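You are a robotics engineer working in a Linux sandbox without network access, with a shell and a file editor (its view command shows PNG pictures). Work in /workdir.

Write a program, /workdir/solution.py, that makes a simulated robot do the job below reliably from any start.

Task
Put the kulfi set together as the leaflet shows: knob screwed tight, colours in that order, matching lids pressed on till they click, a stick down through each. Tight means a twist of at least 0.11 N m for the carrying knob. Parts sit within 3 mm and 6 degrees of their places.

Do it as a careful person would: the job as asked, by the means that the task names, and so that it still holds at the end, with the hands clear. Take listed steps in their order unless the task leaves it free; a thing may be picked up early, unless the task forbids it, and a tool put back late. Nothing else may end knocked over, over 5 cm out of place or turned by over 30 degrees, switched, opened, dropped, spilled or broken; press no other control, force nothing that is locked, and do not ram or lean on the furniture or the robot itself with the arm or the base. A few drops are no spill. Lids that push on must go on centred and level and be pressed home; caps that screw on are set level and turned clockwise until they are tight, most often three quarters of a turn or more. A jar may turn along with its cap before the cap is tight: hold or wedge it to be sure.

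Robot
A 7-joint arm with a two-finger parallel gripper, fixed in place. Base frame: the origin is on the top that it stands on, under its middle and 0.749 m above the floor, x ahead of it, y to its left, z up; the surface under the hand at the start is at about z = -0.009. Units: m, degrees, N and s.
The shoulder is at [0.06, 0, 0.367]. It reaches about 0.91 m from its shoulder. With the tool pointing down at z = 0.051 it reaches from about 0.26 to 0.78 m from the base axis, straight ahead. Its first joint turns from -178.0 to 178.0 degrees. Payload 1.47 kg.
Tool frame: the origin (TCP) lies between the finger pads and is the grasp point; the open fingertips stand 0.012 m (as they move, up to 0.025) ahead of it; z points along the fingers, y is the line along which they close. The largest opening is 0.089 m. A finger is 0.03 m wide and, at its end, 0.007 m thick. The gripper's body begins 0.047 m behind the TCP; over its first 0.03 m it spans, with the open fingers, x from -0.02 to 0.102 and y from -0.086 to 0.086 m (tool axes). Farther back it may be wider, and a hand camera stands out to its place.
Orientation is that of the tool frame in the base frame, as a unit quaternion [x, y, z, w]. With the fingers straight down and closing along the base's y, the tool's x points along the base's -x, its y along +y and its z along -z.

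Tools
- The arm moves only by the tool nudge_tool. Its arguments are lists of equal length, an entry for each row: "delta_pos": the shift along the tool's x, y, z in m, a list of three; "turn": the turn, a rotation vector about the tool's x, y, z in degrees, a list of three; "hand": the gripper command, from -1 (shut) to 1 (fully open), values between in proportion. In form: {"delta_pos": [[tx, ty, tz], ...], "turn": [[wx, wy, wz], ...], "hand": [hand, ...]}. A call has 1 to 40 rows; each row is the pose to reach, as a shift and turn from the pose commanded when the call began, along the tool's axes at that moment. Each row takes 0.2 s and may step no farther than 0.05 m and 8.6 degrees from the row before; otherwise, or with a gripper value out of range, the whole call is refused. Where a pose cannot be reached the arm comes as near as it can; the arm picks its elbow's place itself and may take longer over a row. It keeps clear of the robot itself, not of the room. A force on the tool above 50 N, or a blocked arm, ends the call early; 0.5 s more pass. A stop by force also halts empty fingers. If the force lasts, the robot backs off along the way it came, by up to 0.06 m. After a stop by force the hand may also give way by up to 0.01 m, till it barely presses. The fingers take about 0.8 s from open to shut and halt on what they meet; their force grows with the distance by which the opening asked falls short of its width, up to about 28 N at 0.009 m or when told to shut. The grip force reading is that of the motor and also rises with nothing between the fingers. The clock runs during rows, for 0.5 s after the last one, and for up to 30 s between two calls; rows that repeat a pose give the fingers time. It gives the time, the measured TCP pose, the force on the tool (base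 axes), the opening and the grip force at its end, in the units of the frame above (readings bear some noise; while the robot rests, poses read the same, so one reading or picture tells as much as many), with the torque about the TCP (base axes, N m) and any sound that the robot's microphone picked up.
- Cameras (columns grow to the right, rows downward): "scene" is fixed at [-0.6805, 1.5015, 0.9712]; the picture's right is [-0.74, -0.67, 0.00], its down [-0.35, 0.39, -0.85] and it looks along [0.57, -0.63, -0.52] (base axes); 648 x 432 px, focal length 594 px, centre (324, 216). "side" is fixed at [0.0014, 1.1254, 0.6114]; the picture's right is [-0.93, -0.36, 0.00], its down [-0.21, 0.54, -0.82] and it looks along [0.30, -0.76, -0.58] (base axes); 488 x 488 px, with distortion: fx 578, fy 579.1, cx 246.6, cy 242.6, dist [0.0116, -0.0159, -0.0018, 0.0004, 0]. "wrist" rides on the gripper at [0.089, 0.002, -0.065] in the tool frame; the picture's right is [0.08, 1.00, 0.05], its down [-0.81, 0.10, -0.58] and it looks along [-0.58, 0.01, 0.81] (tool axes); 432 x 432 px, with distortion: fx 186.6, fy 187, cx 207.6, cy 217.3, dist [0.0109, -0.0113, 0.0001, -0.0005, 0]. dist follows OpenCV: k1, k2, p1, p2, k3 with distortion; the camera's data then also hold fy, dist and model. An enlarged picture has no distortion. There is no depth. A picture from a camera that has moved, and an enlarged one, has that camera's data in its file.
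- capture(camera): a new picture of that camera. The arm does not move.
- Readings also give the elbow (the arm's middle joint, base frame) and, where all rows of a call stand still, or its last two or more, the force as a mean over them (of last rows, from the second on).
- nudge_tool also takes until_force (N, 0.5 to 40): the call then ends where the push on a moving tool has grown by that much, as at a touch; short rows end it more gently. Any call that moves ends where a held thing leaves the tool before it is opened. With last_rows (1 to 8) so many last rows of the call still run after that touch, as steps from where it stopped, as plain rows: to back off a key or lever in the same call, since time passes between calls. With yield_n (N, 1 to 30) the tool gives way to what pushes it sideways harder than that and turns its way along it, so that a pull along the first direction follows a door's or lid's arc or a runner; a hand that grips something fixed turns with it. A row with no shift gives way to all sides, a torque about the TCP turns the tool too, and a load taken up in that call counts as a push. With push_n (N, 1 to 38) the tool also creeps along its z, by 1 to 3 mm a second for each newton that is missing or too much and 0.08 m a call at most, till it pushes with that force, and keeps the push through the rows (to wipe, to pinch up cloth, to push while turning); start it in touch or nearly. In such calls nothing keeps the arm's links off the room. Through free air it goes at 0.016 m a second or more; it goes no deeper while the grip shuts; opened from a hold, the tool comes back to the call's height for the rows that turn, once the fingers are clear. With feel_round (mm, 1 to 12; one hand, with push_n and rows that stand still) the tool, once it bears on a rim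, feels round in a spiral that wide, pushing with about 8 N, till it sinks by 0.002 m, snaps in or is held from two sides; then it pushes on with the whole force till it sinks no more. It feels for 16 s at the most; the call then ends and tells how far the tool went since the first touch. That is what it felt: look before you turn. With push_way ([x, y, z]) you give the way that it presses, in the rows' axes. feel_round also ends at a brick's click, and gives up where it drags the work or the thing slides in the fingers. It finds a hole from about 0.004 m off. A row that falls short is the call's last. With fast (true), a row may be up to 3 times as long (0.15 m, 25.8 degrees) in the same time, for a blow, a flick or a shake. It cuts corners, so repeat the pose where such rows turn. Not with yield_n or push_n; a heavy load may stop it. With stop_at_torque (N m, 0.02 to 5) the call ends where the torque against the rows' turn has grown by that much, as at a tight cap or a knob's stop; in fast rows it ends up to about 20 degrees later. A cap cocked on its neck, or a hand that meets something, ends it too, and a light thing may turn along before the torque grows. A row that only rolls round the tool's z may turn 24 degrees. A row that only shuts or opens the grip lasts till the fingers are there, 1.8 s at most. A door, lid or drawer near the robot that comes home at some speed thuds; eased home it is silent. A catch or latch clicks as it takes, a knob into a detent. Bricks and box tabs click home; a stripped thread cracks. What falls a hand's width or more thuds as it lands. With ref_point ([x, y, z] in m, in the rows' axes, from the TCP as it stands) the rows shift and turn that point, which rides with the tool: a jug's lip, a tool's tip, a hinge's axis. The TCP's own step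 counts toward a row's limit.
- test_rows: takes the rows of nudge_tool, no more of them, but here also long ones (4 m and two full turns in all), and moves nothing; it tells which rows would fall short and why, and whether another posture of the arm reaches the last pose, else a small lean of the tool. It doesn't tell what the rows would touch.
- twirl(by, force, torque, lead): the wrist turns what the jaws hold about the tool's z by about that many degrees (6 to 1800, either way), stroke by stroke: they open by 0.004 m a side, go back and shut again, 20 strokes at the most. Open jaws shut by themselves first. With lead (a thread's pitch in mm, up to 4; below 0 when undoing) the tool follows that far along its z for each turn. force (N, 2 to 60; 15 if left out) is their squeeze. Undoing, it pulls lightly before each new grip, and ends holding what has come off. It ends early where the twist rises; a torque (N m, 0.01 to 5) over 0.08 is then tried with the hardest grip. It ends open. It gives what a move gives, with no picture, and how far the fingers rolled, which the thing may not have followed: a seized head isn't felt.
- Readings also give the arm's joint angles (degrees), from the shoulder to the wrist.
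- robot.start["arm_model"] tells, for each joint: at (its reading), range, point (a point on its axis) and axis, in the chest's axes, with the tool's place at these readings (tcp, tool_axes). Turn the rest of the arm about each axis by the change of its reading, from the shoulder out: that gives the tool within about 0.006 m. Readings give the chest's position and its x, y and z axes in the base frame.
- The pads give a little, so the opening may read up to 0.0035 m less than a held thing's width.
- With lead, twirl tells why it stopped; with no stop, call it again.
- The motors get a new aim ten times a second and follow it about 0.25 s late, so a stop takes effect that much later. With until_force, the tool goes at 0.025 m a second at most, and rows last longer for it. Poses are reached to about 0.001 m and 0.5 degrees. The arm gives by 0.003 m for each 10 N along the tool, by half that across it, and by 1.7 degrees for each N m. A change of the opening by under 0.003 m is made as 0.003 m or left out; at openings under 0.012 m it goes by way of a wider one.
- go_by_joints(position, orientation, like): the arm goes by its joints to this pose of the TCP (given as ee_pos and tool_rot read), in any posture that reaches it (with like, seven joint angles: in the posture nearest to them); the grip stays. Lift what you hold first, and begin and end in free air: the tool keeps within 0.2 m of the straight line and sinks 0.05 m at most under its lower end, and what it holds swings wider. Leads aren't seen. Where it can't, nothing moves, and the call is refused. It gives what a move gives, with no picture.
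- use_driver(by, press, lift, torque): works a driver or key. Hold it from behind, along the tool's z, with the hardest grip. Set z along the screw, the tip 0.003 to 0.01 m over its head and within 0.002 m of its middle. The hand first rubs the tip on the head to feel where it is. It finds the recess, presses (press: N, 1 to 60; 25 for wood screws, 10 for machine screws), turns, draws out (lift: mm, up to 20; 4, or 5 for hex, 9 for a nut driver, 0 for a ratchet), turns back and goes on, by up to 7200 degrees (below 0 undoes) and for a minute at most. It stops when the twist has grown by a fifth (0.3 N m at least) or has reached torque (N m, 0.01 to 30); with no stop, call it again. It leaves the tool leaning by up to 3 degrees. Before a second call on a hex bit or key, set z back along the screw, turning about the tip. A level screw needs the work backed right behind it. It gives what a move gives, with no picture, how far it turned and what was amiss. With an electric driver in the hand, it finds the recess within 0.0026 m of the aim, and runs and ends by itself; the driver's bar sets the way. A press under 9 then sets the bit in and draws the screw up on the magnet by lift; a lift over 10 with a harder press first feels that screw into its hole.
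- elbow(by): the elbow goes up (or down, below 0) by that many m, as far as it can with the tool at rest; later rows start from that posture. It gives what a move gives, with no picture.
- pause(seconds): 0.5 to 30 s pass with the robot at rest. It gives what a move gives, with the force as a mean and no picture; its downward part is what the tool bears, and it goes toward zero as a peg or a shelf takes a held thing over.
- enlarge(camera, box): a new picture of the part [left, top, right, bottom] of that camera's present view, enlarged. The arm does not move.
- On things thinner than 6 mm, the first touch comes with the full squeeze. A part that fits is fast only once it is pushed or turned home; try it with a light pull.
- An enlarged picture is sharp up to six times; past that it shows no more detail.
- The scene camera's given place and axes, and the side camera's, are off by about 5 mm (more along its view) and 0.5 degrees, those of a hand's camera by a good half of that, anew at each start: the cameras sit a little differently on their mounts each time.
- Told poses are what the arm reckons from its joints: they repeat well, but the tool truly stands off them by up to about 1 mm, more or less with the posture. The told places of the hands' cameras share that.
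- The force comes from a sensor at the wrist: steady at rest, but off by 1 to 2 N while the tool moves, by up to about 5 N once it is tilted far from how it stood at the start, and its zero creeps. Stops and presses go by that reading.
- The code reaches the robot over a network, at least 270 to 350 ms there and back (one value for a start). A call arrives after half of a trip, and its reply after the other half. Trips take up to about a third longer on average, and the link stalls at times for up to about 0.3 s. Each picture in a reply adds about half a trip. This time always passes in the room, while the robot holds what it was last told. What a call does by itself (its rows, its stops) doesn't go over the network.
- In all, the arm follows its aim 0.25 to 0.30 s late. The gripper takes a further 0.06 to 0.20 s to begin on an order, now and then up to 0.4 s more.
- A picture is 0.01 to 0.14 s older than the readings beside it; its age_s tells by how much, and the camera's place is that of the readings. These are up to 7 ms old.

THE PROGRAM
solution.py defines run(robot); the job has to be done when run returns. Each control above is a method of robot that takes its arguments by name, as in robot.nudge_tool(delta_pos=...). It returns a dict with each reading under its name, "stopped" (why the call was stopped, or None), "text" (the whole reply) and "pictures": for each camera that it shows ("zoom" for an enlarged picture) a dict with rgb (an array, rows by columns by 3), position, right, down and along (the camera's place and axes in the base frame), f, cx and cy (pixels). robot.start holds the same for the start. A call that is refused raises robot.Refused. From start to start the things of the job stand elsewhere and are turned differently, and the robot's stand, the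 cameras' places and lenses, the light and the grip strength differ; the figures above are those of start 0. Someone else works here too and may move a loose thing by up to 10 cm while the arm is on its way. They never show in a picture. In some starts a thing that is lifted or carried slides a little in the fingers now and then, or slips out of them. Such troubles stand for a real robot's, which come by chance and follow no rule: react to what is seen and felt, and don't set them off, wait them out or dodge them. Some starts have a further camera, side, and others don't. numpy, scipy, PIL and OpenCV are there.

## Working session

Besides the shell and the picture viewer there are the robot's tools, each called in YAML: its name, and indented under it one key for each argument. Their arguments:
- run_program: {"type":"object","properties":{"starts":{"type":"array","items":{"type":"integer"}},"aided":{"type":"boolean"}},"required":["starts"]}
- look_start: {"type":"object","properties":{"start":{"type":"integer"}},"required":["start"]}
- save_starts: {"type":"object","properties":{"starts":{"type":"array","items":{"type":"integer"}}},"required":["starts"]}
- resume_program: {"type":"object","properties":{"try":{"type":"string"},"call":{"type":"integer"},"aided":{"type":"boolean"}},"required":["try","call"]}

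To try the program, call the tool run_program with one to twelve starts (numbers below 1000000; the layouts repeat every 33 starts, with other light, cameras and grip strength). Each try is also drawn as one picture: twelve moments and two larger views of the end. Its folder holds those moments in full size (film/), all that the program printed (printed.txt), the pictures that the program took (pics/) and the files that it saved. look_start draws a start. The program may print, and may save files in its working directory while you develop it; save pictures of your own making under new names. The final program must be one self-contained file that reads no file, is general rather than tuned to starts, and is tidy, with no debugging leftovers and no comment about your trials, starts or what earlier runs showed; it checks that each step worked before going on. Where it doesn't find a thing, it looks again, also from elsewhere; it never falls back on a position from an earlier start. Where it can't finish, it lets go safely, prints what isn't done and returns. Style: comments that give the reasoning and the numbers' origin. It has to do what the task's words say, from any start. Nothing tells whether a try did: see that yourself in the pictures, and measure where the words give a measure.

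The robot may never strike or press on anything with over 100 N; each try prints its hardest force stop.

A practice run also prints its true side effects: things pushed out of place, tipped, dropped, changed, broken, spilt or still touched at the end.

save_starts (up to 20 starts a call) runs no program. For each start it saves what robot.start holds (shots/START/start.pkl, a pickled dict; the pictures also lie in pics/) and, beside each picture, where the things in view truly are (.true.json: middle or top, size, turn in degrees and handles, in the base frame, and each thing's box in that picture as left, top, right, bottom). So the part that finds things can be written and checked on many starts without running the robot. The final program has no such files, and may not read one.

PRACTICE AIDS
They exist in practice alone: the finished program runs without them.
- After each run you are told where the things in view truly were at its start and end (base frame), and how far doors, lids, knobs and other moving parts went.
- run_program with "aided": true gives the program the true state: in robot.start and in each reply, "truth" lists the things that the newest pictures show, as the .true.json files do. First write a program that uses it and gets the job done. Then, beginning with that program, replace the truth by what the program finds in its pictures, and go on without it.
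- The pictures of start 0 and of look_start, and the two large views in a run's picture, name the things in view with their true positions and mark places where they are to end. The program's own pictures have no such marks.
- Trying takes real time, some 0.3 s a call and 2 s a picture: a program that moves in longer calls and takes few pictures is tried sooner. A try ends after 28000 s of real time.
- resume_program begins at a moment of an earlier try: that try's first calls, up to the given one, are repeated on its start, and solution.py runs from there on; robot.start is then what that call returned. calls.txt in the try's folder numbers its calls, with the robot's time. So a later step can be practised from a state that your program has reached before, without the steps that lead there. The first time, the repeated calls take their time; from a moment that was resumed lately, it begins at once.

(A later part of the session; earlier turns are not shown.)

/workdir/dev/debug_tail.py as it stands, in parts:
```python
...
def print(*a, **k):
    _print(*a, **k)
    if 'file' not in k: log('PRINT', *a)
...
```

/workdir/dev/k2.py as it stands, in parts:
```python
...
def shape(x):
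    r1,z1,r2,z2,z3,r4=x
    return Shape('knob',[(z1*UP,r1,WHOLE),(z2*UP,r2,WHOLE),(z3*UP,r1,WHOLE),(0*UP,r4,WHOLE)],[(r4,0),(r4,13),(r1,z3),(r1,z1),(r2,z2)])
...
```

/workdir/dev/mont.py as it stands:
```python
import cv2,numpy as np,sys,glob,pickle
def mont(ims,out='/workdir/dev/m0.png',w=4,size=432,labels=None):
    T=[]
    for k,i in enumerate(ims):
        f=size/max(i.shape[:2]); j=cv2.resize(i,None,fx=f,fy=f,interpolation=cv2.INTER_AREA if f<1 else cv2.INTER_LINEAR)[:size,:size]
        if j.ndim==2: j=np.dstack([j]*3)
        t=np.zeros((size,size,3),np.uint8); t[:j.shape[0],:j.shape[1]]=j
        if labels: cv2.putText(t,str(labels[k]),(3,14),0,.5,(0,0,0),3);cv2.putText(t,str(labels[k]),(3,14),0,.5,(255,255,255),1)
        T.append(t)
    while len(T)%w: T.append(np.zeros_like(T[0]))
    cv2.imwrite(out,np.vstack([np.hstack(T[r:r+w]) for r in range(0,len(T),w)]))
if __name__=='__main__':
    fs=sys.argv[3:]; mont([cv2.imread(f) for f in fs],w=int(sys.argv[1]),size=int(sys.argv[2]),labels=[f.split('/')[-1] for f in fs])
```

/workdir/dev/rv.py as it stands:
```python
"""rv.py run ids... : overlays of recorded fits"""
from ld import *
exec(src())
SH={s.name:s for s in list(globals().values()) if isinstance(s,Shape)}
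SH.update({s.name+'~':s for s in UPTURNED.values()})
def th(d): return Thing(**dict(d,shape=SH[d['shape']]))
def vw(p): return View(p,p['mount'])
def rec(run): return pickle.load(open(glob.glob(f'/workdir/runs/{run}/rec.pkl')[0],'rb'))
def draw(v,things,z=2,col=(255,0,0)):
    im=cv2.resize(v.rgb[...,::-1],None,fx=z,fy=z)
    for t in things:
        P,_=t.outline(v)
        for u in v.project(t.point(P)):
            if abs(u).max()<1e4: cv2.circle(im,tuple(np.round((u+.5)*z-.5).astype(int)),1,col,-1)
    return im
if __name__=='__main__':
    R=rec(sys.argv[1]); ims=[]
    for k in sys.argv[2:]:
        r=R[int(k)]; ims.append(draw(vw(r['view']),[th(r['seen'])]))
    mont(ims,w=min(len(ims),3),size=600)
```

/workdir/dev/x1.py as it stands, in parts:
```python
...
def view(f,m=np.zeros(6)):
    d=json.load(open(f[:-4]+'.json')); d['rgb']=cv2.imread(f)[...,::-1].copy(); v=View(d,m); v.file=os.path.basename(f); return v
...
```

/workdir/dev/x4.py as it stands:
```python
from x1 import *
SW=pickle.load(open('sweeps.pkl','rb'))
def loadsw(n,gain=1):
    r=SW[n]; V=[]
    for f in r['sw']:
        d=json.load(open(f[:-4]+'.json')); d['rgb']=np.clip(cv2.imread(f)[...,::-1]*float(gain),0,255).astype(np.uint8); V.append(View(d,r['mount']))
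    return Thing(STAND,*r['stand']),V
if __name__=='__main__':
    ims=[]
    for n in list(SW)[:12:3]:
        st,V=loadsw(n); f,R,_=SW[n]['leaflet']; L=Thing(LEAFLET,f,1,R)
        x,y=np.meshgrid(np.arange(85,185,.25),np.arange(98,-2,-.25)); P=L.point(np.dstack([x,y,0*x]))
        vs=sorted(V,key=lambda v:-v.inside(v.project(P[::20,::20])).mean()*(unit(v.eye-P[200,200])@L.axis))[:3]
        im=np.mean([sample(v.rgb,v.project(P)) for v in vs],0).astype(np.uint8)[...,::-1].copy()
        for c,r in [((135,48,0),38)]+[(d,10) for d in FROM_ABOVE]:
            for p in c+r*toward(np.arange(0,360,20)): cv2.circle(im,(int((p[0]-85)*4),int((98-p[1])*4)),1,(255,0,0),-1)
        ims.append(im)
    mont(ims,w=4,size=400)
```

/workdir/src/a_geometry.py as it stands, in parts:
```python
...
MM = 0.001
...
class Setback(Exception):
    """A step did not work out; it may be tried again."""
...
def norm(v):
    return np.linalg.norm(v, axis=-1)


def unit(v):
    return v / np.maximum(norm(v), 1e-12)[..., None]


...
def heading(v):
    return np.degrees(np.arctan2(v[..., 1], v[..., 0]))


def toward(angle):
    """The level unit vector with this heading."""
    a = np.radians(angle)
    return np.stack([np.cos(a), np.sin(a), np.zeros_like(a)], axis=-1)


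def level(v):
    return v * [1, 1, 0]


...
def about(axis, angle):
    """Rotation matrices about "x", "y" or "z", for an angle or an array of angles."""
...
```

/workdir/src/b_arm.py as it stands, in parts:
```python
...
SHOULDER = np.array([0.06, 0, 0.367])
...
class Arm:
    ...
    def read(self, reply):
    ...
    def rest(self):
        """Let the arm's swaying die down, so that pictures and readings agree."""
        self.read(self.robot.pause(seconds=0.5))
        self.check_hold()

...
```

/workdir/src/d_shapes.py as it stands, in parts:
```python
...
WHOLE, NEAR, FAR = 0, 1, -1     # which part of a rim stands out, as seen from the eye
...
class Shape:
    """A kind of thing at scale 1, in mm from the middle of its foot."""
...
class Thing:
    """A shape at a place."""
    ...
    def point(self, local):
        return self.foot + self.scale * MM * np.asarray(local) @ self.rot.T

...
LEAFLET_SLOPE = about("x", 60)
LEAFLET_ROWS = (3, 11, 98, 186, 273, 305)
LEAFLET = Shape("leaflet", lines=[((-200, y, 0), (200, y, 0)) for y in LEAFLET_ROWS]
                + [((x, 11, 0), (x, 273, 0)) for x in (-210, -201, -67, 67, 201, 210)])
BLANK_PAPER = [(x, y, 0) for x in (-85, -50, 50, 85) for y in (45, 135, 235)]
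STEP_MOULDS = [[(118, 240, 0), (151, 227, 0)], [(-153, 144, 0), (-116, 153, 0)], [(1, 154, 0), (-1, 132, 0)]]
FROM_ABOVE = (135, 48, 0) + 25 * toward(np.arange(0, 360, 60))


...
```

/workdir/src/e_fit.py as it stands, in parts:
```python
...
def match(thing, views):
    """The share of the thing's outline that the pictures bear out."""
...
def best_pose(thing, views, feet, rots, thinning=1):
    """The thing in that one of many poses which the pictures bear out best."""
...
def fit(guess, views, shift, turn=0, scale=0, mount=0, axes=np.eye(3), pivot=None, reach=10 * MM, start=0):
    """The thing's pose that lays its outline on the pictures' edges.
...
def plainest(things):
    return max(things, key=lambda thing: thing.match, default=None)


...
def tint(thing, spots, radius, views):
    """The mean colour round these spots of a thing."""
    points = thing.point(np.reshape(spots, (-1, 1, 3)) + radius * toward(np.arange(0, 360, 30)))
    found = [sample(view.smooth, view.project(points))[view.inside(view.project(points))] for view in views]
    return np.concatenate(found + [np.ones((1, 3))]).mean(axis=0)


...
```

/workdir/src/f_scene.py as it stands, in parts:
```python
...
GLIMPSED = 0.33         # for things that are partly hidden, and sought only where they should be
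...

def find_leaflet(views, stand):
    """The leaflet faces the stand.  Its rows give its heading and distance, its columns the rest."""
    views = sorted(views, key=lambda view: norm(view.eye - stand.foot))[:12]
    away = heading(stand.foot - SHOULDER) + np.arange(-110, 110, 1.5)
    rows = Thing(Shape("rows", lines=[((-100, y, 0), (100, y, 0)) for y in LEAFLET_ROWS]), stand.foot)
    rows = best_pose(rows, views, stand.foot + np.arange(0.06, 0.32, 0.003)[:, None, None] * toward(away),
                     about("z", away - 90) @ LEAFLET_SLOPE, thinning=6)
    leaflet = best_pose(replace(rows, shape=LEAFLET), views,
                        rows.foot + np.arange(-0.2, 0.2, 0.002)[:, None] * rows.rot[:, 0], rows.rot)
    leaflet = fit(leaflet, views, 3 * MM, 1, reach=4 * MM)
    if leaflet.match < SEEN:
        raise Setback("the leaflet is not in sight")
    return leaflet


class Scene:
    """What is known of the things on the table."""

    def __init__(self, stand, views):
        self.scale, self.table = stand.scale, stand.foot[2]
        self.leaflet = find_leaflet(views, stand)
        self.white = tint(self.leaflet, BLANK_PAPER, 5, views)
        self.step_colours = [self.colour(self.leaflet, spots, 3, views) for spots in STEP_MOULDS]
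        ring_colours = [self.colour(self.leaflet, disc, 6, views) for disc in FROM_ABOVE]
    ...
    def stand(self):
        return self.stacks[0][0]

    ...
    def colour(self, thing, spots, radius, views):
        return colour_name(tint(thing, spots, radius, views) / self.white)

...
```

View /workdir/dev/m0.png

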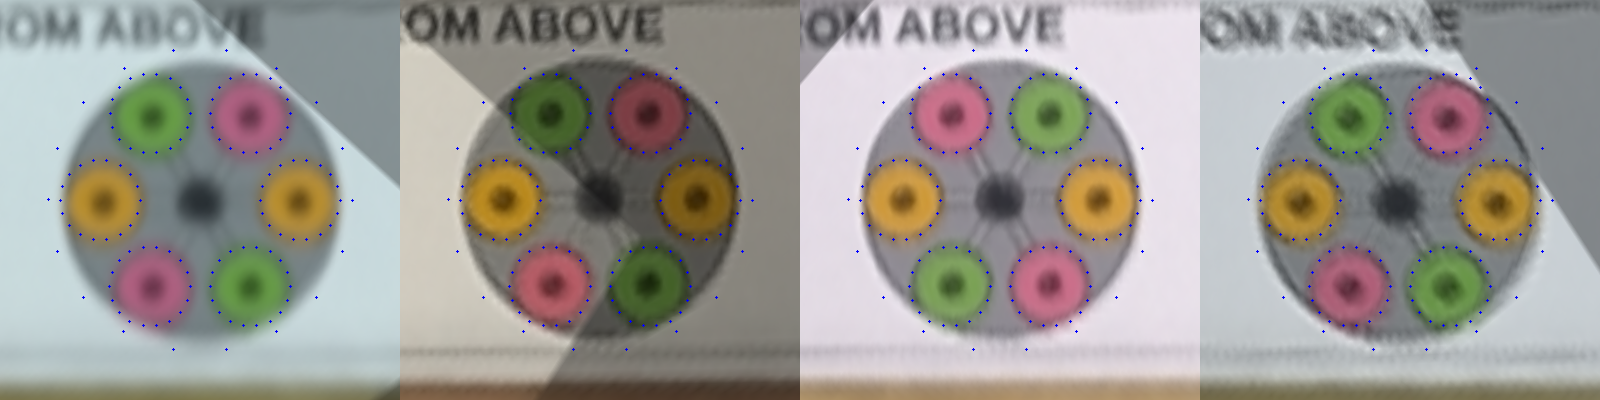

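```bash
cd /workdir; python3 - <<'E'
import re
p='src/d_shapes.py'; s=open(p).read()
s=s.replace('''LEAFLET = Shape("leaflet", lines=[((-200, y, 0), (200, y, 0)) for y in LEAFLET_ROWS]
                + [((x, 11, 0), (x, 273, 0)) for x in (-210, -201, -67, 67, 201, 210)])
''','''WHEEL = np.array([135, 48, 0])      # the drawing of the finished set from above
FROM_ABOVE = WHEEL + 24.5 * toward(np.arange(0, 360, 60))
LEAFLET = Shape("leaflet", [(WHEEL, 35, WHOLE)] + [(disc, 10, WHOLE) for disc in FROM_ABOVE],
                lines=[((-200, y, 0), (200, y, 0)) for y in LEAFLET_ROWS]
                + [((x, 11, 0), (x, 273, 0)) for x in (-210, -201, -67, 67, 201, 210)])
''').replace('''FROM_ABOVE = (135, 48, 0) + 25 * toward(np.arange(0, 360, 60))
''','')
open(p,'w').write(s)
p='src/f_scene.py'; s=open(p).read()
a=s.index('def find_leaflet'); b=s.index('class Scene')
s=s[:a]+'''def find_leaflet(views, stand):
    """The leaflet faces the stand.  Its rows give its heading and distance, all its print the rest.

    Bright light washes its thin lines out, and a tray's edge then looks more like its rows.  So each
    range of headings is followed up.
    """
    def sight(away):
        rows = Thing(Shape("rows", lines=[((-100, y, 0), (100, y, 0)) for y in LEAFLET_ROWS]), stand.foot)
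        rows = best_pose(rows, views, stand.foot + np.arange(0.06, 0.32, 0.002)[:, None, None] * toward(away),
                         about("z", away - 90) @ LEAFLET_SLOPE, thinning=6)
        feet = (rows.foot + np.arange(-0.2, 0.2, 0.002)[:, None] * rows.rot[:, 0]
                + np.arange(-0.006, 0.007, 0.002)[:, None, None] * unit(level(rows.axis)))
        return best_pose(replace(rows, shape=LEAFLET), views, feet, rows.rot, thinning=6)

    views = sorted(views, key=lambda view: norm(view.eye - stand.foot))[:12]
    headings = heading(stand.foot - SHOULDER) + np.arange(-110, 110).reshape(-1, 20)
    leaflet = plainest(fit(sight(away), views, 3 * MM, 1, reach=4 * MM) for away in headings)
    if leaflet.match < GLIMPSED:
        raise Setback("the leaflet is not in sight")
    return leaflet


'''+s[b:]
open(p,'w').write(s)
E
cd dev; cat > x5.py <<'E'
from x4 import *
import rv
from multiprocessing import Pool
def one(a):
    n,g=a
    st,V=loadsw(n,g); ms=[]
    old=rv.plainest
    def pl(ts):
        ts=list(ts); ms[:]=ts; return old(ts)
    rv.plainest=pl; t=time.process_time()
    try: S=Scene(st,V); res=' '.join(c[0] for c in S.step_colours)+' / '+''.join(s[0].colour[0] for s in S.stacks[1:])+' white %d'%S.white.min()
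    except Setback as e: res=str(e)
    rv.plainest=old
    L=old(ms); others=[m.match for m in ms if norm(m.foot-L.foot)>0.02]
    ref=SW[n]['leaflet']; err=norm(L.point(WHEEL)-Thing(LEAFLET,ref[0],1,ref[1]).point(WHEEL))*1000 if ref else -1
    return '%s g%.2f match %.2f next %.2f err %.1f %.0fs %s'%(n[-4:],g,L.match,max(others),err,time.process_time()-t,res)
if __name__=='__main__':
    jobs=[('047_start1054',g) for g in (1,1.1,1.25)]
    for n in [n for n in SW if SW[n] and SW[n]['leaflet']][::int(sys.argv[1])]:
        st,V=loadsw(n); w=tint(Thing(LEAFLET,SW[n]['leaflet'][0],1,SW[n]['leaflet'][1]),BLANK_PAPER,5,V).mean()
        jobs+=[(n,1 if t=='0' else float(t)/w) for t in sys.argv[2:]]
    with Pool(2) as p:
        for r in p.imap(one,jobs): print(r,flush=True)
E
time OMP_NUM_THREADS=1 OPENBLAS_NUM_THREADS=1 python3 x5.py 3 0 320 370
```

```text
1054 g1.00 match 0.68 next 0.16 err -1.0 9s g p y / gpygpy white 253
1054 g1.10 match 0.59 next 0.16 err -1.0 9s g p y / gpygpy white 254
1054 g1.25 match 0.51 next 0.16 err -1.0 9s g p y / gpygpy white 254
1023 g1.00 match 0.82 next 0.16 err 0.4 9s y p g / ypgypg white 194
1023 g1.55 match 0.16 next 0.15 err 355.9 9s the leaflet is not in sight
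1023 g1.79 match 0.19 next 0.15 err 355.5 9s the leaflet is not in sight
1026 g1.00 match 0.85 next 0.15 err 0.7 9s y p g / ypgypg white 192
1026 g1.59 match 0.70 next 0.17 err 0.6 9s y p g / ypgypg white 254
1026 g1.84 match 0.57 next 0.17 err 0.6 9s y p g / ypgypg white 254
1029 g1.00 match 0.84 next 0.13 err 0.4 9s y g p / ygpygp white 203
1029 g1.53 match 0.67 next 0.14 err 0.6 9s y g p / ygpygp white 254
1029 g1.77 match 0.55 next 0.13 err 3.4 9s y g p / ygpygp white 254
1032 g1.00 match 0.85 next 0.21 err 2.0 9s y p g / ypgypg white 199
1032 g1.57 match 0.67 next 0.18 err 1.9 9s y p g / ypgypg white 254
1032 g1.81 match 0.52 next 0.16 err 3.6 9s the leaflet's colours could not be read
1035 g1.00 match 0.88 next 0.16 err 1.7 9s g y p / gypgyp white 230
1035 g1.36 match 0.72 next 0.17 err 1.7 9s g y p / gypgyp white 254
1035 g1.57 match 0.13 next 0.13 err 16.2 9s the leaflet is not in sight
1039 g1.00 match 0.80 next 0.14 err 0.5 9s y g p / ygpygp white 192
1039 g1.63 match 0.61 next 0.16 err 0.8 9s y g p / ygpygp white 254
1039 g1.88 match 0.56 next 0.16 err 0.8 9s y g p / ygpygp white 254
1042 g1.00 match 0.80 next 0.17 err 1.3 9s g y p / gypgyp white 199
1042 g1.55 match 0.59 next 0.18 err 0.7 9s g y p / gypgyp white 254
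1042 g1.79 match 0.51 next 0.17 err 1.2 9s g y p / gypgyp white 254
1045 g1.00 match 0.81 next 0.15 err 0.3 9s y p g / ypgypg white 241
1045 g1.31 match 0.64 next 0.15 err 0.4 9s y p g / ypgypg white 254
1045 g1.52 match 0.54 next 0.17 err 0.5 9s y p g / ypgypg white 254
1048 g1.00 match 0.82 next 0.14 err 0.2 9s g p y / gpygpy white 189
1048 g1.69 match 0.61 next 0.18 err 0.8 9s g p y / gpygpy white 254
1048 g1.95 match 0.55 next 0.19 err 0.8 9s g p y / gpygpy white 254
1051 g1.00 match 0.83 next 0.15 err 0.6 9s p g y / pgypgy white 216
1051 g1.46 match 0.63 next 0.17 err 0.8 9s p g y / pgypgy white 254
1051 g1.69 match 0.53 next 0.16 err 1.3 10s p g y / pgypgy white 254
1055 g1.00 match 0.85 next 0.20 err 0.2 9s g y p / gypgyp white 204
1055 g1.48 match 0.64 next 0.16 err 0.5 10s g y p / gypgyp white 254
1055 g1.71 match 0.54 next 0.16 err 2.1 10s g y p / gypgyp white 254
real	2m55.186s
user	5m18.209s
sys	0m23.764s
```

save_starts:
  starts: [2000,2001,2002,2003,2004,2005,2006,2007,2008,2009,2010,2011,2012,2013,2014,2015,2016,2017,2018,2019]

```text
shots/2000: start.pkl, pics/000_scene.true.json, pics/000_wrist.true.json, pics/000_side.true.json
shots/2001: start.pkl, pics/000_scene.true.json, pics/000_wrist.true.json, pics/000_side.true.json
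shots/2002: start.pkl, pics/000_scene.true.json, pics/000_wrist.true.json, pics/000_side.true.json
shots/2003: start.pkl, pics/000_scene.true.json, pics/000_wrist.true.json, pics/000_side.true.json
shots/2004: start.pkl, pics/000_scene.true.json, pics/000_wrist.true.json, pics/000_side.true.json
shots/2005: start.pkl, pics/000_scene.true.json, pics/000_wrist.true.json, pics/000_side.true.json
shots/2006: start.pkl, pics/000_scene.true.json, pics/000_wrist.true.json, pics/000_side.true.json
shots/2007: start.pkl, pics/000_scene.true.json, pics/000_wrist.true.json, pics/000_side.true.json
shots/2008: start.pkl, pics/000_scene.true.json, pics/000_wrist.true.json, pics/000_side.true.json
shots/2009: start.pkl, pics/000_scene.true.json, pics/000_wrist.true.json, pics/000_side.true.json
shots/2010: start.pkl, pics/000_scene.true.json, pics/000_wrist.true.json, pics/000_side.true.json
shots/2011: start.pkl, pics/000_scene.true.json, pics/000_wrist.true.json, pics/000_side.true.json
shots/2012: start.pkl, pics/000_scene.true.json, pics/000_wrist.true.json, pics/000_side.true.json
shots/2013: start.pkl, pics/000_scene.true.json, pics/000_wrist.true.json, pics/000_side.true.json
shots/2014: start.pkl, pics/000_scene.true.json, pics/000_wrist.true.json, pics/000_side.true.json
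shots/2015: start.pkl, pics/000_scene.true.json, pics/000_wrist.true.json, pics/000_side.true.json
shots/2016: start.pkl, pics/000_scene.true.json, pics/000_wrist.true.json, pics/000_side.true.json
shots/2017: start.pkl, pics/000_scene.true.json, pics/000_wrist.true.json, pics/000_side.true.json
shots/2018: start.pkl, pics/000_scene.true.json, pics/000_wrist.true.json, pics/000_side.true.json
shots/2019: start.pkl, pics/000_scene.true.json, pics/000_wrist.true.json, pics/000_side.true.json
```

```bash
cd /workdir/dev; cat > x6.py <<'E'
from x4 import *
for n,g in (('045_start1023',1.55),('046_start1035',1.57)):
    stand,V=loadsw(n,g); f,R,_=SW[n]['leaflet']; T=Thing(LEAFLET,f,1,R); a=unit(level(R[:,1]))
    views = sorted(V, key=lambda view: norm(view.eye - stand.foot))[:12]
    print(n,'true',heading(a),(f-stand.foot)@a,f[2]-stand.foot[2],match(T,views))
    for away in heading(stand.foot - SHOULDER) + np.arange(-110, 110).reshape(-1, 20):
        rows = Thing(Shape("rows", lines=[((-100, y, 0), (100, y, 0)) for y in LEAFLET_ROWS]), stand.foot)
        rows = best_pose(rows, views, stand.foot + np.arange(0.06, 0.32, 0.002)[:, None, None] * toward(away),about("z", away - 90) @ LEAFLET_SLOPE, thinning=6)
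        print('  ',heading(rows.rot[:,1]).round(1),norm(rows.foot-stand.foot).round(3),round(match(rows,views),2))
E
python3 x6.py
```

```text
045_start1023 true 1.122117600592765 0.1643733480917891 0.003847841484527449 0.6659882656537371
   -41.7 0.076 0.13
   -13.7 0.086 0.2
   5.3 0.086 0.29
   10.3 0.09 0.24
   30.3 0.082 0.18
   57.3 0.082 0.13
   84.3 0.158 0.1
   97.3 0.16 0.32
   107.3 0.168 0.13
   133.3 0.084 0.13
   164.3 0.092 0.2
046_start1035 true -101.43274767856981 0.15985042396619736 -0.0003561973781709051 0.6346269955782776
   -150.1 0.084 0.13
   -130.1 0.084 0.21
   -126.1 0.082 0.2
   -101.1 0.082 0.3
   -85.1 0.09 0.19
   -61.1 0.08 0.17
   -44.1 0.086 0.07
   -8.1 0.148 0.42
   -7.1 0.148 0.39
   30.9 0.084 0.12
   38.9 0.086 0.12
```

```bash
cd /workdir; sed -i 's/np.arange(0.06, 0.32, 0.002)\[:, None, None\]/np.arange(0.1, 0.32, 0.002)[:, None, None]/' src/f_scene.py; cd dev; time OMP_NUM_THREADS=1 OPENBLAS_NUM_THREADS=1 python3 x5.py 1 0 330 > x5.txt; awk '{print $1,$2,$4,$6,$8,$10,$11,$12,$13,$14}' x5.txt | paste - - 
```

```text
1054 g1.00 0.68 0.16 -1.0 g p y / gpygpy	1054 g1.10 0.59 0.16 -1.0 g p y / gpygpy
1054 g1.25 0.51 0.16 -1.0 g p y / gpygpy	1023 g1.00 0.82 0.12 0.4 y p g / ypgypg
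1023 g1.60 0.65 0.16 0.8 y p g / ypgypg	1024 g1.00 0.77 0.15 2.1 p g y / pgypgy
1024 g1.67 0.57 0.18 2.1 p g y / pgypgy	1025 g1.00 0.81 0.17 1.2 g p y / gpygpy
1025 g1.63 0.64 0.18 1.3 g p y / gpygpy	1026 g1.00 0.85 0.15 0.7 y p g / ypgypg
1026 g1.64 0.67 0.17 0.5 y p g / ypgypg	1027 g1.00 0.75 0.19 1.6 y p g / ypgypg
1027 g1.80 0.65 0.20 1.6 y p g / ypgypg	1028 g1.00 0.84 0.16 1.0 p g y / pgypgy
1028 g2.12 0.70 0.16 1.1 p g y / pgypgy	1029 g1.00 0.84 0.17 0.4 y g p / ygpygp
1029 g1.58 0.65 0.13 0.6 y g p / ygpygp	1030 g1.00 0.82 0.13 0.1 g y p / gypgyp
1030 g1.31 0.61 0.15 0.5 g y p / gypgyp	1031 g1.00 0.84 0.12 1.1 g p y / gpygpy
1031 g1.45 0.61 0.14 2.2 g p y / gpygpy	1032 g1.00 0.85 0.21 2.0 y p g / ypgypg
1032 g1.61 0.64 0.16 1.8 y p g / ypgypg	1033 g1.00 0.75 0.17 2.6 y p g / ypgypg
1033 g1.80 0.55 0.15 2.2 y p g / ypgypg	1034 g1.00 0.87 0.18 1.6 y p g / ypgypg
1034 g1.46 0.62 0.20 1.6 y p g / ypgypg	1035 g1.00 0.88 0.21 1.7 g y p / gypgyp
1035 g1.40 0.70 0.17 2.1 g y p / gypgyp	1036 g1.00 0.82 0.13 1.7 y p g / ypgypg
1036 g1.44 0.55 0.14 1.6 y p g / ypgypg	1038 g1.00 0.74 0.17 0.6 g p y / gpygpy
1038 g1.56 0.56 0.21 1.3 g p y / gpygpy	1039 g1.00 0.80 0.17 0.5 y g p / ygpygp
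1039 g1.68 0.59 0.16 0.8 y g p / ygpygp	1040 g1.00 0.85 0.13 0.2 p y g / pygpyg
1040 g1.56 0.63 0.15 0.6 p y g / pygpyg	1041 g1.00 0.82 0.24 2.0 g p y / gpygpy
1041 g1.39 0.62 0.22 2.7 g p y / gpygpy	1042 g1.00 0.80 0.14 1.3 g y p / gypgyp
1042 g1.60 0.56 0.17 0.9 g y p / gypgyp	1043 g1.00 0.81 0.18 0.4 p g y / pgypgy
1043 g1.51 0.17 0.17 410.9 the leaflet is not in	1044 g1.00 0.84 0.12 2.0 p y g / pygpyg
1044 g1.76 0.70 0.14 1.9 p y g / pygpyg	1045 g1.00 0.81 0.14 0.3 y p g / ypgypg
1045 g1.35 0.61 0.16 0.6 y p g / ypgypg	1046 g1.00 0.80 0.16 0.4 g y p / gypgyp
1046 g1.50 0.56 0.17 1.2 g y p / gypgyp	1047 g1.00 0.89 0.16 0.5 g p y / gpygpy
1047 g1.43 0.72 0.16 0.8 g p y / gpygpy	1048 g1.00 0.82 0.16 0.2 g p y / gpygpy
1048 g1.74 0.59 0.18 0.8 g p y / gpygpy	1049 g1.00 0.83 0.16 2.0 p g y / pgypgy
1049 g1.68 0.52 0.17 2.1 the leaflet's colours could not	1050 g1.00 0.87 0.15 2.1 y p g / ypgypg
1050 g1.42 0.71 0.14 1.0 y p g / ypgypg	1051 g1.00 0.83 0.15 0.6 p g y / pgypgy
1051 g1.51 0.60 0.14 1.1 p g y / pgypgy	1052 g1.00 0.87 0.15 1.7 y p g / ypgypg
1052 g1.56 0.71 0.18 1.6 y p g / ypgypg	1053 g1.00 0.84 0.18 1.2 g p y / gpygpy
1053 g1.70 0.68 0.18 1.7 g p y / gpygpy	1055 g1.00 0.85 0.20 0.2 g y p / gypgyp
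1055 g1.53 0.60 0.16 0.6 g y p / gypgyp	
real	6m9.051s
user	11m20.504s
sys	0m28.723s
```

save_starts:
  starts: [2020,2021,2022,2023,2024,2025,2026,2027,2028,2029,2030,2031,2032,2033,2034,2035,2036,2037,2038,2039]

```text
shots/2020: start.pkl, pics/000_scene.true.json, pics/000_wrist.true.json, pics/000_side.true.json
shots/2021: start.pkl, pics/000_scene.true.json, pics/000_wrist.true.json, pics/000_side.true.json
shots/2022: start.pkl, pics/000_scene.true.json, pics/000_wrist.true.json, pics/000_side.true.json
shots/2023: start.pkl, pics/000_scene.true.json, pics/000_wrist.true.json, pics/000_side.true.json
shots/2024: start.pkl, pics/000_scene.true.json, pics/000_wrist.true.json, pics/000_side.true.json
shots/2025: start.pkl, pics/000_scene.true.json, pics/000_wrist.true.json, pics/000_side.true.json
shots/2026: start.pkl, pics/000_scene.true.json, pics/000_wrist.true.json, pics/000_side.true.json
shots/2027: start.pkl, pics/000_scene.true.json, pics/000_wrist.true.json, pics/000_side.true.json
shots/2028: start.pkl, pics/000_scene.true.json, pics/000_wrist.true.json, pics/000_side.true.json
shots/2029: start.pkl, pics/000_scene.true.json, pics/000_wrist.true.json, pics/000_side.true.json
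shots/2030: start.pkl, pics/000_scene.true.json, pics/000_wrist.true.json, pics/000_side.true.json
shots/2031: start.pkl, pics/000_scene.true.json, pics/000_wrist.true.json, pics/000_side.true.json
shots/2032: start.pkl, pics/000_scene.true.json, pics/000_wrist.true.json, pics/000_side.true.json
shots/2033: start.pkl, pics/000_scene.true.json, pics/000_wrist.true.json, pics/000_side.true.json
shots/2034: start.pkl, pics/000_scene.true.json, pics/000_wrist.true.json, pics/000_side.true.json
shots/2035: start.pkl, pics/000_scene.true.json, pics/000_wrist.true.json, pics/000_side.true.json
shots/2036: start.pkl, pics/000_scene.true.json, pics/000_wrist.true.json, pics/000_side.true.json
shots/2037: start.pkl, pics/000_scene.true.json, pics/000_wrist.true.json, pics/000_side.true.json
shots/2038: start.pkl, pics/000_scene.true.json, pics/000_wrist.true.json, pics/000_side.true.json
shots/2039: start.pkl, pics/000_scene.true.json, pics/000_wrist.true.json, pics/000_side.true.json
```

save_starts:
  starts: [2040,2041,2042,2043,2044,2045,2046,2047,2048,2049,2050,2051,2052,2053,2054,2055,2056,2057,2058,2059]

```text
shots/2040: start.pkl, pics/000_scene.true.json, pics/000_wrist.true.json, pics/000_side.true.json
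shots/2041: start.pkl, pics/000_scene.true.json, pics/000_wrist.true.json, pics/000_side.true.json
shots/2042: start.pkl, pics/000_scene.true.json, pics/000_wrist.true.json, pics/000_side.true.json
shots/2043: start.pkl, pics/000_scene.true.json, pics/000_wrist.true.json, pics/000_side.true.json
shots/2044: start.pkl, pics/000_scene.true.json, pics/000_wrist.true.json, pics/000_side.true.json
shots/2045: start.pkl, pics/000_scene.true.json, pics/000_wrist.true.json, pics/000_side.true.json
shots/2046: start.pkl, pics/000_scene.true.json, pics/000_wrist.true.json, pics/000_side.true.json
shots/2047: start.pkl, pics/000_scene.true.json, pics/000_wrist.true.json, pics/000_side.true.json
shots/2048: start.pkl, pics/000_scene.true.json, pics/000_wrist.true.json, pics/000_side.true.json
shots/2049: start.pkl, pics/000_scene.true.json, pics/000_wrist.true.json, pics/000_side.true.json
shots/2050: start.pkl, pics/000_scene.true.json, pics/000_wrist.true.json, pics/000_side.true.json
shots/2051: start.pkl, pics/000_scene.true.json, pics/000_wrist.true.json, pics/000_side.true.json
shots/2052: start.pkl, pics/000_scene.true.json, pics/000_wrist.true.json, pics/000_side.true.json
shots/2053: start.pkl, pics/000_scene.true.json, pics/000_wrist.true.json, pics/000_side.true.json
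shots/2054: start.pkl, pics/000_scene.true.json, pics/000_wrist.true.json, pics/000_side.true.json
shots/2055: start.pkl, pics/000_scene.true.json, pics/000_wrist.true.json, pics/000_side.true.json
shots/2056: start.pkl, pics/000_scene.true.json, pics/000_wrist.true.json, pics/000_side.true.json
shots/2057: start.pkl, pics/000_scene.true.json, pics/000_wrist.true.json, pics/000_side.true.json
shots/2058: start.pkl, pics/000_scene.true.json, pics/000_wrist.true.json, pics/000_side.true.json
shots/2059: start.pkl, pics/000_scene.true.json, pics/000_wrist.true.json, pics/000_side.true.json
```

save_starts:
  starts: [2060,2061,2062,2063,2064,2065,2066,2067,2068,2069,2070,2071,2072,2073,2074,2075,2076,2077,2078,2079]

```text
shots/2060: start.pkl, pics/000_scene.true.json, pics/000_wrist.true.json, pics/000_side.true.json
shots/2061: start.pkl, pics/000_scene.true.json, pics/000_wrist.true.json, pics/000_side.true.json
shots/2062: start.pkl, pics/000_scene.true.json, pics/000_wrist.true.json, pics/000_side.true.json
shots/2063: start.pkl, pics/000_scene.true.json, pics/000_wrist.true.json, pics/000_side.true.json
shots/2064: start.pkl, pics/000_scene.true.json, pics/000_wrist.true.json, pics/000_side.true.json
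shots/2065: start.pkl, pics/000_scene.true.json, pics/000_wrist.true.json, pics/000_side.true.json
shots/2066: start.pkl, pics/000_scene.true.json, pics/000_wrist.true.json, pics/000_side.true.json
shots/2067: start.pkl, pics/000_scene.true.json, pics/000_wrist.true.json, pics/000_side.true.json
shots/2068: start.pkl, pics/000_scene.true.json, pics/000_wrist.true.json, pics/000_side.true.json
shots/2069: start.pkl, pics/000_scene.true.json, pics/000_wrist.true.json, pics/000_side.true.json
shots/2070: start.pkl, pics/000_scene.true.json, pics/000_wrist.true.json, pics/000_side.true.json
shots/2071: start.pkl, pics/000_scene.true.json, pics/000_wrist.true.json, pics/000_side.true.json
shots/2072: start.pkl, pics/000_scene.true.json, pics/000_wrist.true.json, pics/000_side.true.json
shots/2073: start.pkl, pics/000_scene.true.json, pics/000_wrist.true.json, pics/000_side.true.json
shots/2074: start.pkl, pics/000_scene.true.json, pics/000_wrist.true.json, pics/000_side.true.json
shots/2075: start.pkl, pics/000_scene.true.json, pics/000_wrist.true.json, pics/000_side.true.json
shots/2076: start.pkl, pics/000_scene.true.json, pics/000_wrist.true.json, pics/000_side.true.json
shots/2077: start.pkl, pics/000_scene.true.json, pics/000_wrist.true.json, pics/000_side.true.json
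shots/2078: start.pkl, pics/000_scene.true.json, pics/000_wrist.true.json, pics/000_side.true.json
shots/2079: start.pkl, pics/000_scene.true.json, pics/000_wrist.true.json, pics/000_side.true.json
```

save_starts:
  starts: [2080,2081,2082,2083,2084,2085,2086,2087,2088,2089,2090,2091,2092,2093,2094,2095,2096,2097,2098,2099]

```text
shots/2080: start.pkl, pics/000_scene.true.json, pics/000_wrist.true.json, pics/000_side.true.json
shots/2081: start.pkl, pics/000_scene.true.json, pics/000_wrist.true.json, pics/000_side.true.json
shots/2082: start.pkl, pics/000_scene.true.json, pics/000_wrist.true.json, pics/000_side.true.json
shots/2083: start.pkl, pics/000_scene.true.json, pics/000_wrist.true.json, pics/000_side.true.json
shots/2084: start.pkl, pics/000_scene.true.json, pics/000_wrist.true.json, pics/000_side.true.json
shots/2085: start.pkl, pics/000_scene.true.json, pics/000_wrist.true.json, pics/000_side.true.json
shots/2086: start.pkl, pics/000_scene.true.json, pics/000_wrist.true.json, pics/000_side.true.json
shots/2087: start.pkl, pics/000_scene.true.json, pics/000_wrist.true.json, pics/000_side.true.json
shots/2088: start.pkl, pics/000_scene.true.json, pics/000_wrist.true.json, pics/000_side.true.json
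shots/2089: start.pkl, pics/000_scene.true.json, pics/000_wrist.true.json, pics/000_side.true.json
shots/2090: start.pkl, pics/000_scene.true.json, pics/000_wrist.true.json, pics/000_side.true.json
shots/2091: start.pkl, pics/000_scene.true.json, pics/000_wrist.true.json, pics/000_side.true.json
shots/2092: start.pkl, pics/000_scene.true.json, pics/000_wrist.true.json, pics/000_side.true.json
shots/2093: start.pkl, pics/000_scene.true.json, pics/000_wrist.true.json, pics/000_side.true.json
shots/2094: start.pkl, pics/000_scene.true.json, pics/000_wrist.true.json, pics/000_side.true.json
shots/2095: start.pkl, pics/000_scene.true.json, pics/000_wrist.true.json, pics/000_side.true.json
shots/2096: start.pkl, pics/000_scene.true.json, pics/000_wrist.true.json, pics/000_side.true.json
shots/2097: start.pkl, pics/000_scene.true.json, pics/000_wrist.true.json, pics/000_side.true.json
shots/2098: start.pkl, pics/000_scene.true.json, pics/000_wrist.true.json, pics/000_side.true.json
shots/2099: start.pkl, pics/000_scene.true.json, pics/000_wrist.true.json, pics/000_side.true.json
```

save_starts:
  starts: [2100,2101,2102,2103,2104,2105,2106,2107,2108,2109,2110,2111,2112,2113,2114,2115,2116,2117,2118,2119]

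```text
shots/2100: start.pkl, pics/000_scene.true.json, pics/000_wrist.true.json, pics/000_side.true.json
shots/2101: start.pkl, pics/000_scene.true.json, pics/000_wrist.true.json, pics/000_side.true.json
shots/2102: start.pkl, pics/000_scene.true.json, pics/000_wrist.true.json, pics/000_side.true.json
shots/2103: start.pkl, pics/000_scene.true.json, pics/000_wrist.true.json, pics/000_side.true.json
shots/2104: start.pkl, pics/000_scene.true.json, pics/000_wrist.true.json, pics/000_side.true.json
shots/2105: start.pkl, pics/000_scene.true.json, pics/000_wrist.true.json, pics/000_side.true.json
shots/2106: start.pkl, pics/000_scene.true.json, pics/000_wrist.true.json, pics/000_side.true.json
shots/2107: start.pkl, pics/000_scene.true.json, pics/000_wrist.true.json, pics/000_side.true.json
shots/2108: start.pkl, pics/000_scene.true.json, pics/000_wrist.true.json, pics/000_side.true.json
shots/2109: start.pkl, pics/000_scene.true.json, pics/000_wrist.true.json, pics/000_side.true.json
shots/2110: start.pkl, pics/000_scene.true.json, pics/000_wrist.true.json, pics/000_side.true.json
shots/2111: start.pkl, pics/000_scene.true.json, pics/000_wrist.true.json, pics/000_side.true.json
shots/2112: start.pkl, pics/000_scene.true.json, pics/000_wrist.true.json, pics/000_side.true.json
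shots/2113: start.pkl, pics/000_scene.true.json, pics/000_wrist.true.json, pics/000_side.true.json
shots/2114: start.pkl, pics/000_scene.true.json, pics/000_wrist.true.json, pics/000_side.true.json
shots/2115: start.pkl, pics/000_scene.true.json, pics/000_wrist.true.json, pics/000_side.true.json
shots/2116: start.pkl, pics/000_scene.true.json, pics/000_wrist.true.json, pics/000_side.true.json
shots/2117: start.pkl, pics/000_scene.true.json, pics/000_wrist.true.json, pics/000_side.true.json
shots/2118: start.pkl, pics/000_scene.true.json, pics/000_wrist.true.json, pics/000_side.true.json
shots/2119: start.pkl, pics/000_scene.true.json, pics/000_wrist.true.json, pics/000_side.true.json
```

```bash
cd /workdir/dev; cat > x2.py <<'E'
import cv2,glob,numpy as np,os
from mont import mont
rows={};F={}
for f in glob.glob('/workdir/shots/*/pics/*wrist.png')+glob.glob('/workdir/runs/04[2567]*/pics/000_wrist.png')+glob.glob('/workdir/runs/039*/pics/000_wrist.png'):
    n=int(f.split('/')[-3].split('start')[-1]); im=cv2.imread(f).astype(np.float32)
    h=im.shape[0]; top=im[:int(h*.6)]
    g=cv2.cvtColor(im,cv2.COLOR_BGR2GRAY); body=im[int(h*.96):,int(h*.4):int(h*.6)]
    noise=np.median(abs(cv2.Laplacian(g,-1)[:int(h*.6)]))
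    G=lambda s:np.percentile(np.hypot(*np.gradient(cv2.GaussianBlur(g,(0,0),s))),99.5)
    b=body.mean((0,1))
    rows[n]=(n,n%33,top.mean(),b.mean(),noise,G(.5)/G(2),(b.max()-b.min())/b.max()); F[n]=f
rows=np.array(sorted(rows.values()))
rel=np.array([r[2]/np.median(rows[rows[:,1]==r[1],2]) for r in rows]); rows=np.c_[rows,rel]
np.set_printoptions(precision=2,suppress=True,linewidth=200)
pick=[]
for name,k,s in (('body bright',3,-1),('rel bright',7,-1),('rel dark',7,1),('body dark',3,1),('noise',4,-1),('blur',5,1),('cast',6,-1)):
    o=np.argsort(s*rows[:,k])[:7]; print(name,'median %.2f'%np.median(rows[:,k]),[(int(rows[i,0]),round(float(rows[i,k]),2)) for i in o])
    pick+=[int(rows[i,0]) for i in o if rows[i,0]>=2000 and int(rows[i,0]) not in pick][:2]
mont([cv2.imread(F[n]) for n in [1054]+pick],w=5,size=300,labels=[1054]+pick)
E
python3 x2.py
```

```text
body bright median 171.36 [(2106, 252.48), (1054, 249.94), (2069, 246.33), (2107, 241.48), (1014, 233.2), (2017, 233.01), (2099, 229.13)]
rel bright median 1.00 [(1054, 1.46), (2097, 1.31), (26, 1.29), (1041, 1.27), (2106, 1.25), (2118, 1.25), (2070, 1.24)]
rel dark median 1.00 [(16, 0.48), (19, 0.77), (1028, 0.77), (1055, 0.78), (2054, 0.78), (2068, 0.78), (28, 0.8)]
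body dark median 171.36 [(16, 79.27), (35, 102.49), (2068, 113.98), (14, 116.88), (2093, 119.8), (2072, 122.72), (2011, 125.95)]
noise median 3.44 [(2104, 6.41), (2058, 6.27), (2007, 6.2), (1015, 6.2), (1044, 6.17), (1049, 6.15), (11, 6.0)]
blur median 2.15 [(21, 1.64), (1016, 1.65), (2057, 1.66), (2103, 1.69), (1024, 1.7), (2009, 1.72), (2110, 1.72)]
cast median 0.07 [(2026, 0.19), (1031, 0.18), (2016, 0.18), (1018, 0.18), (2037, 0.17), (5, 0.15), (2088, 0.15)]
```

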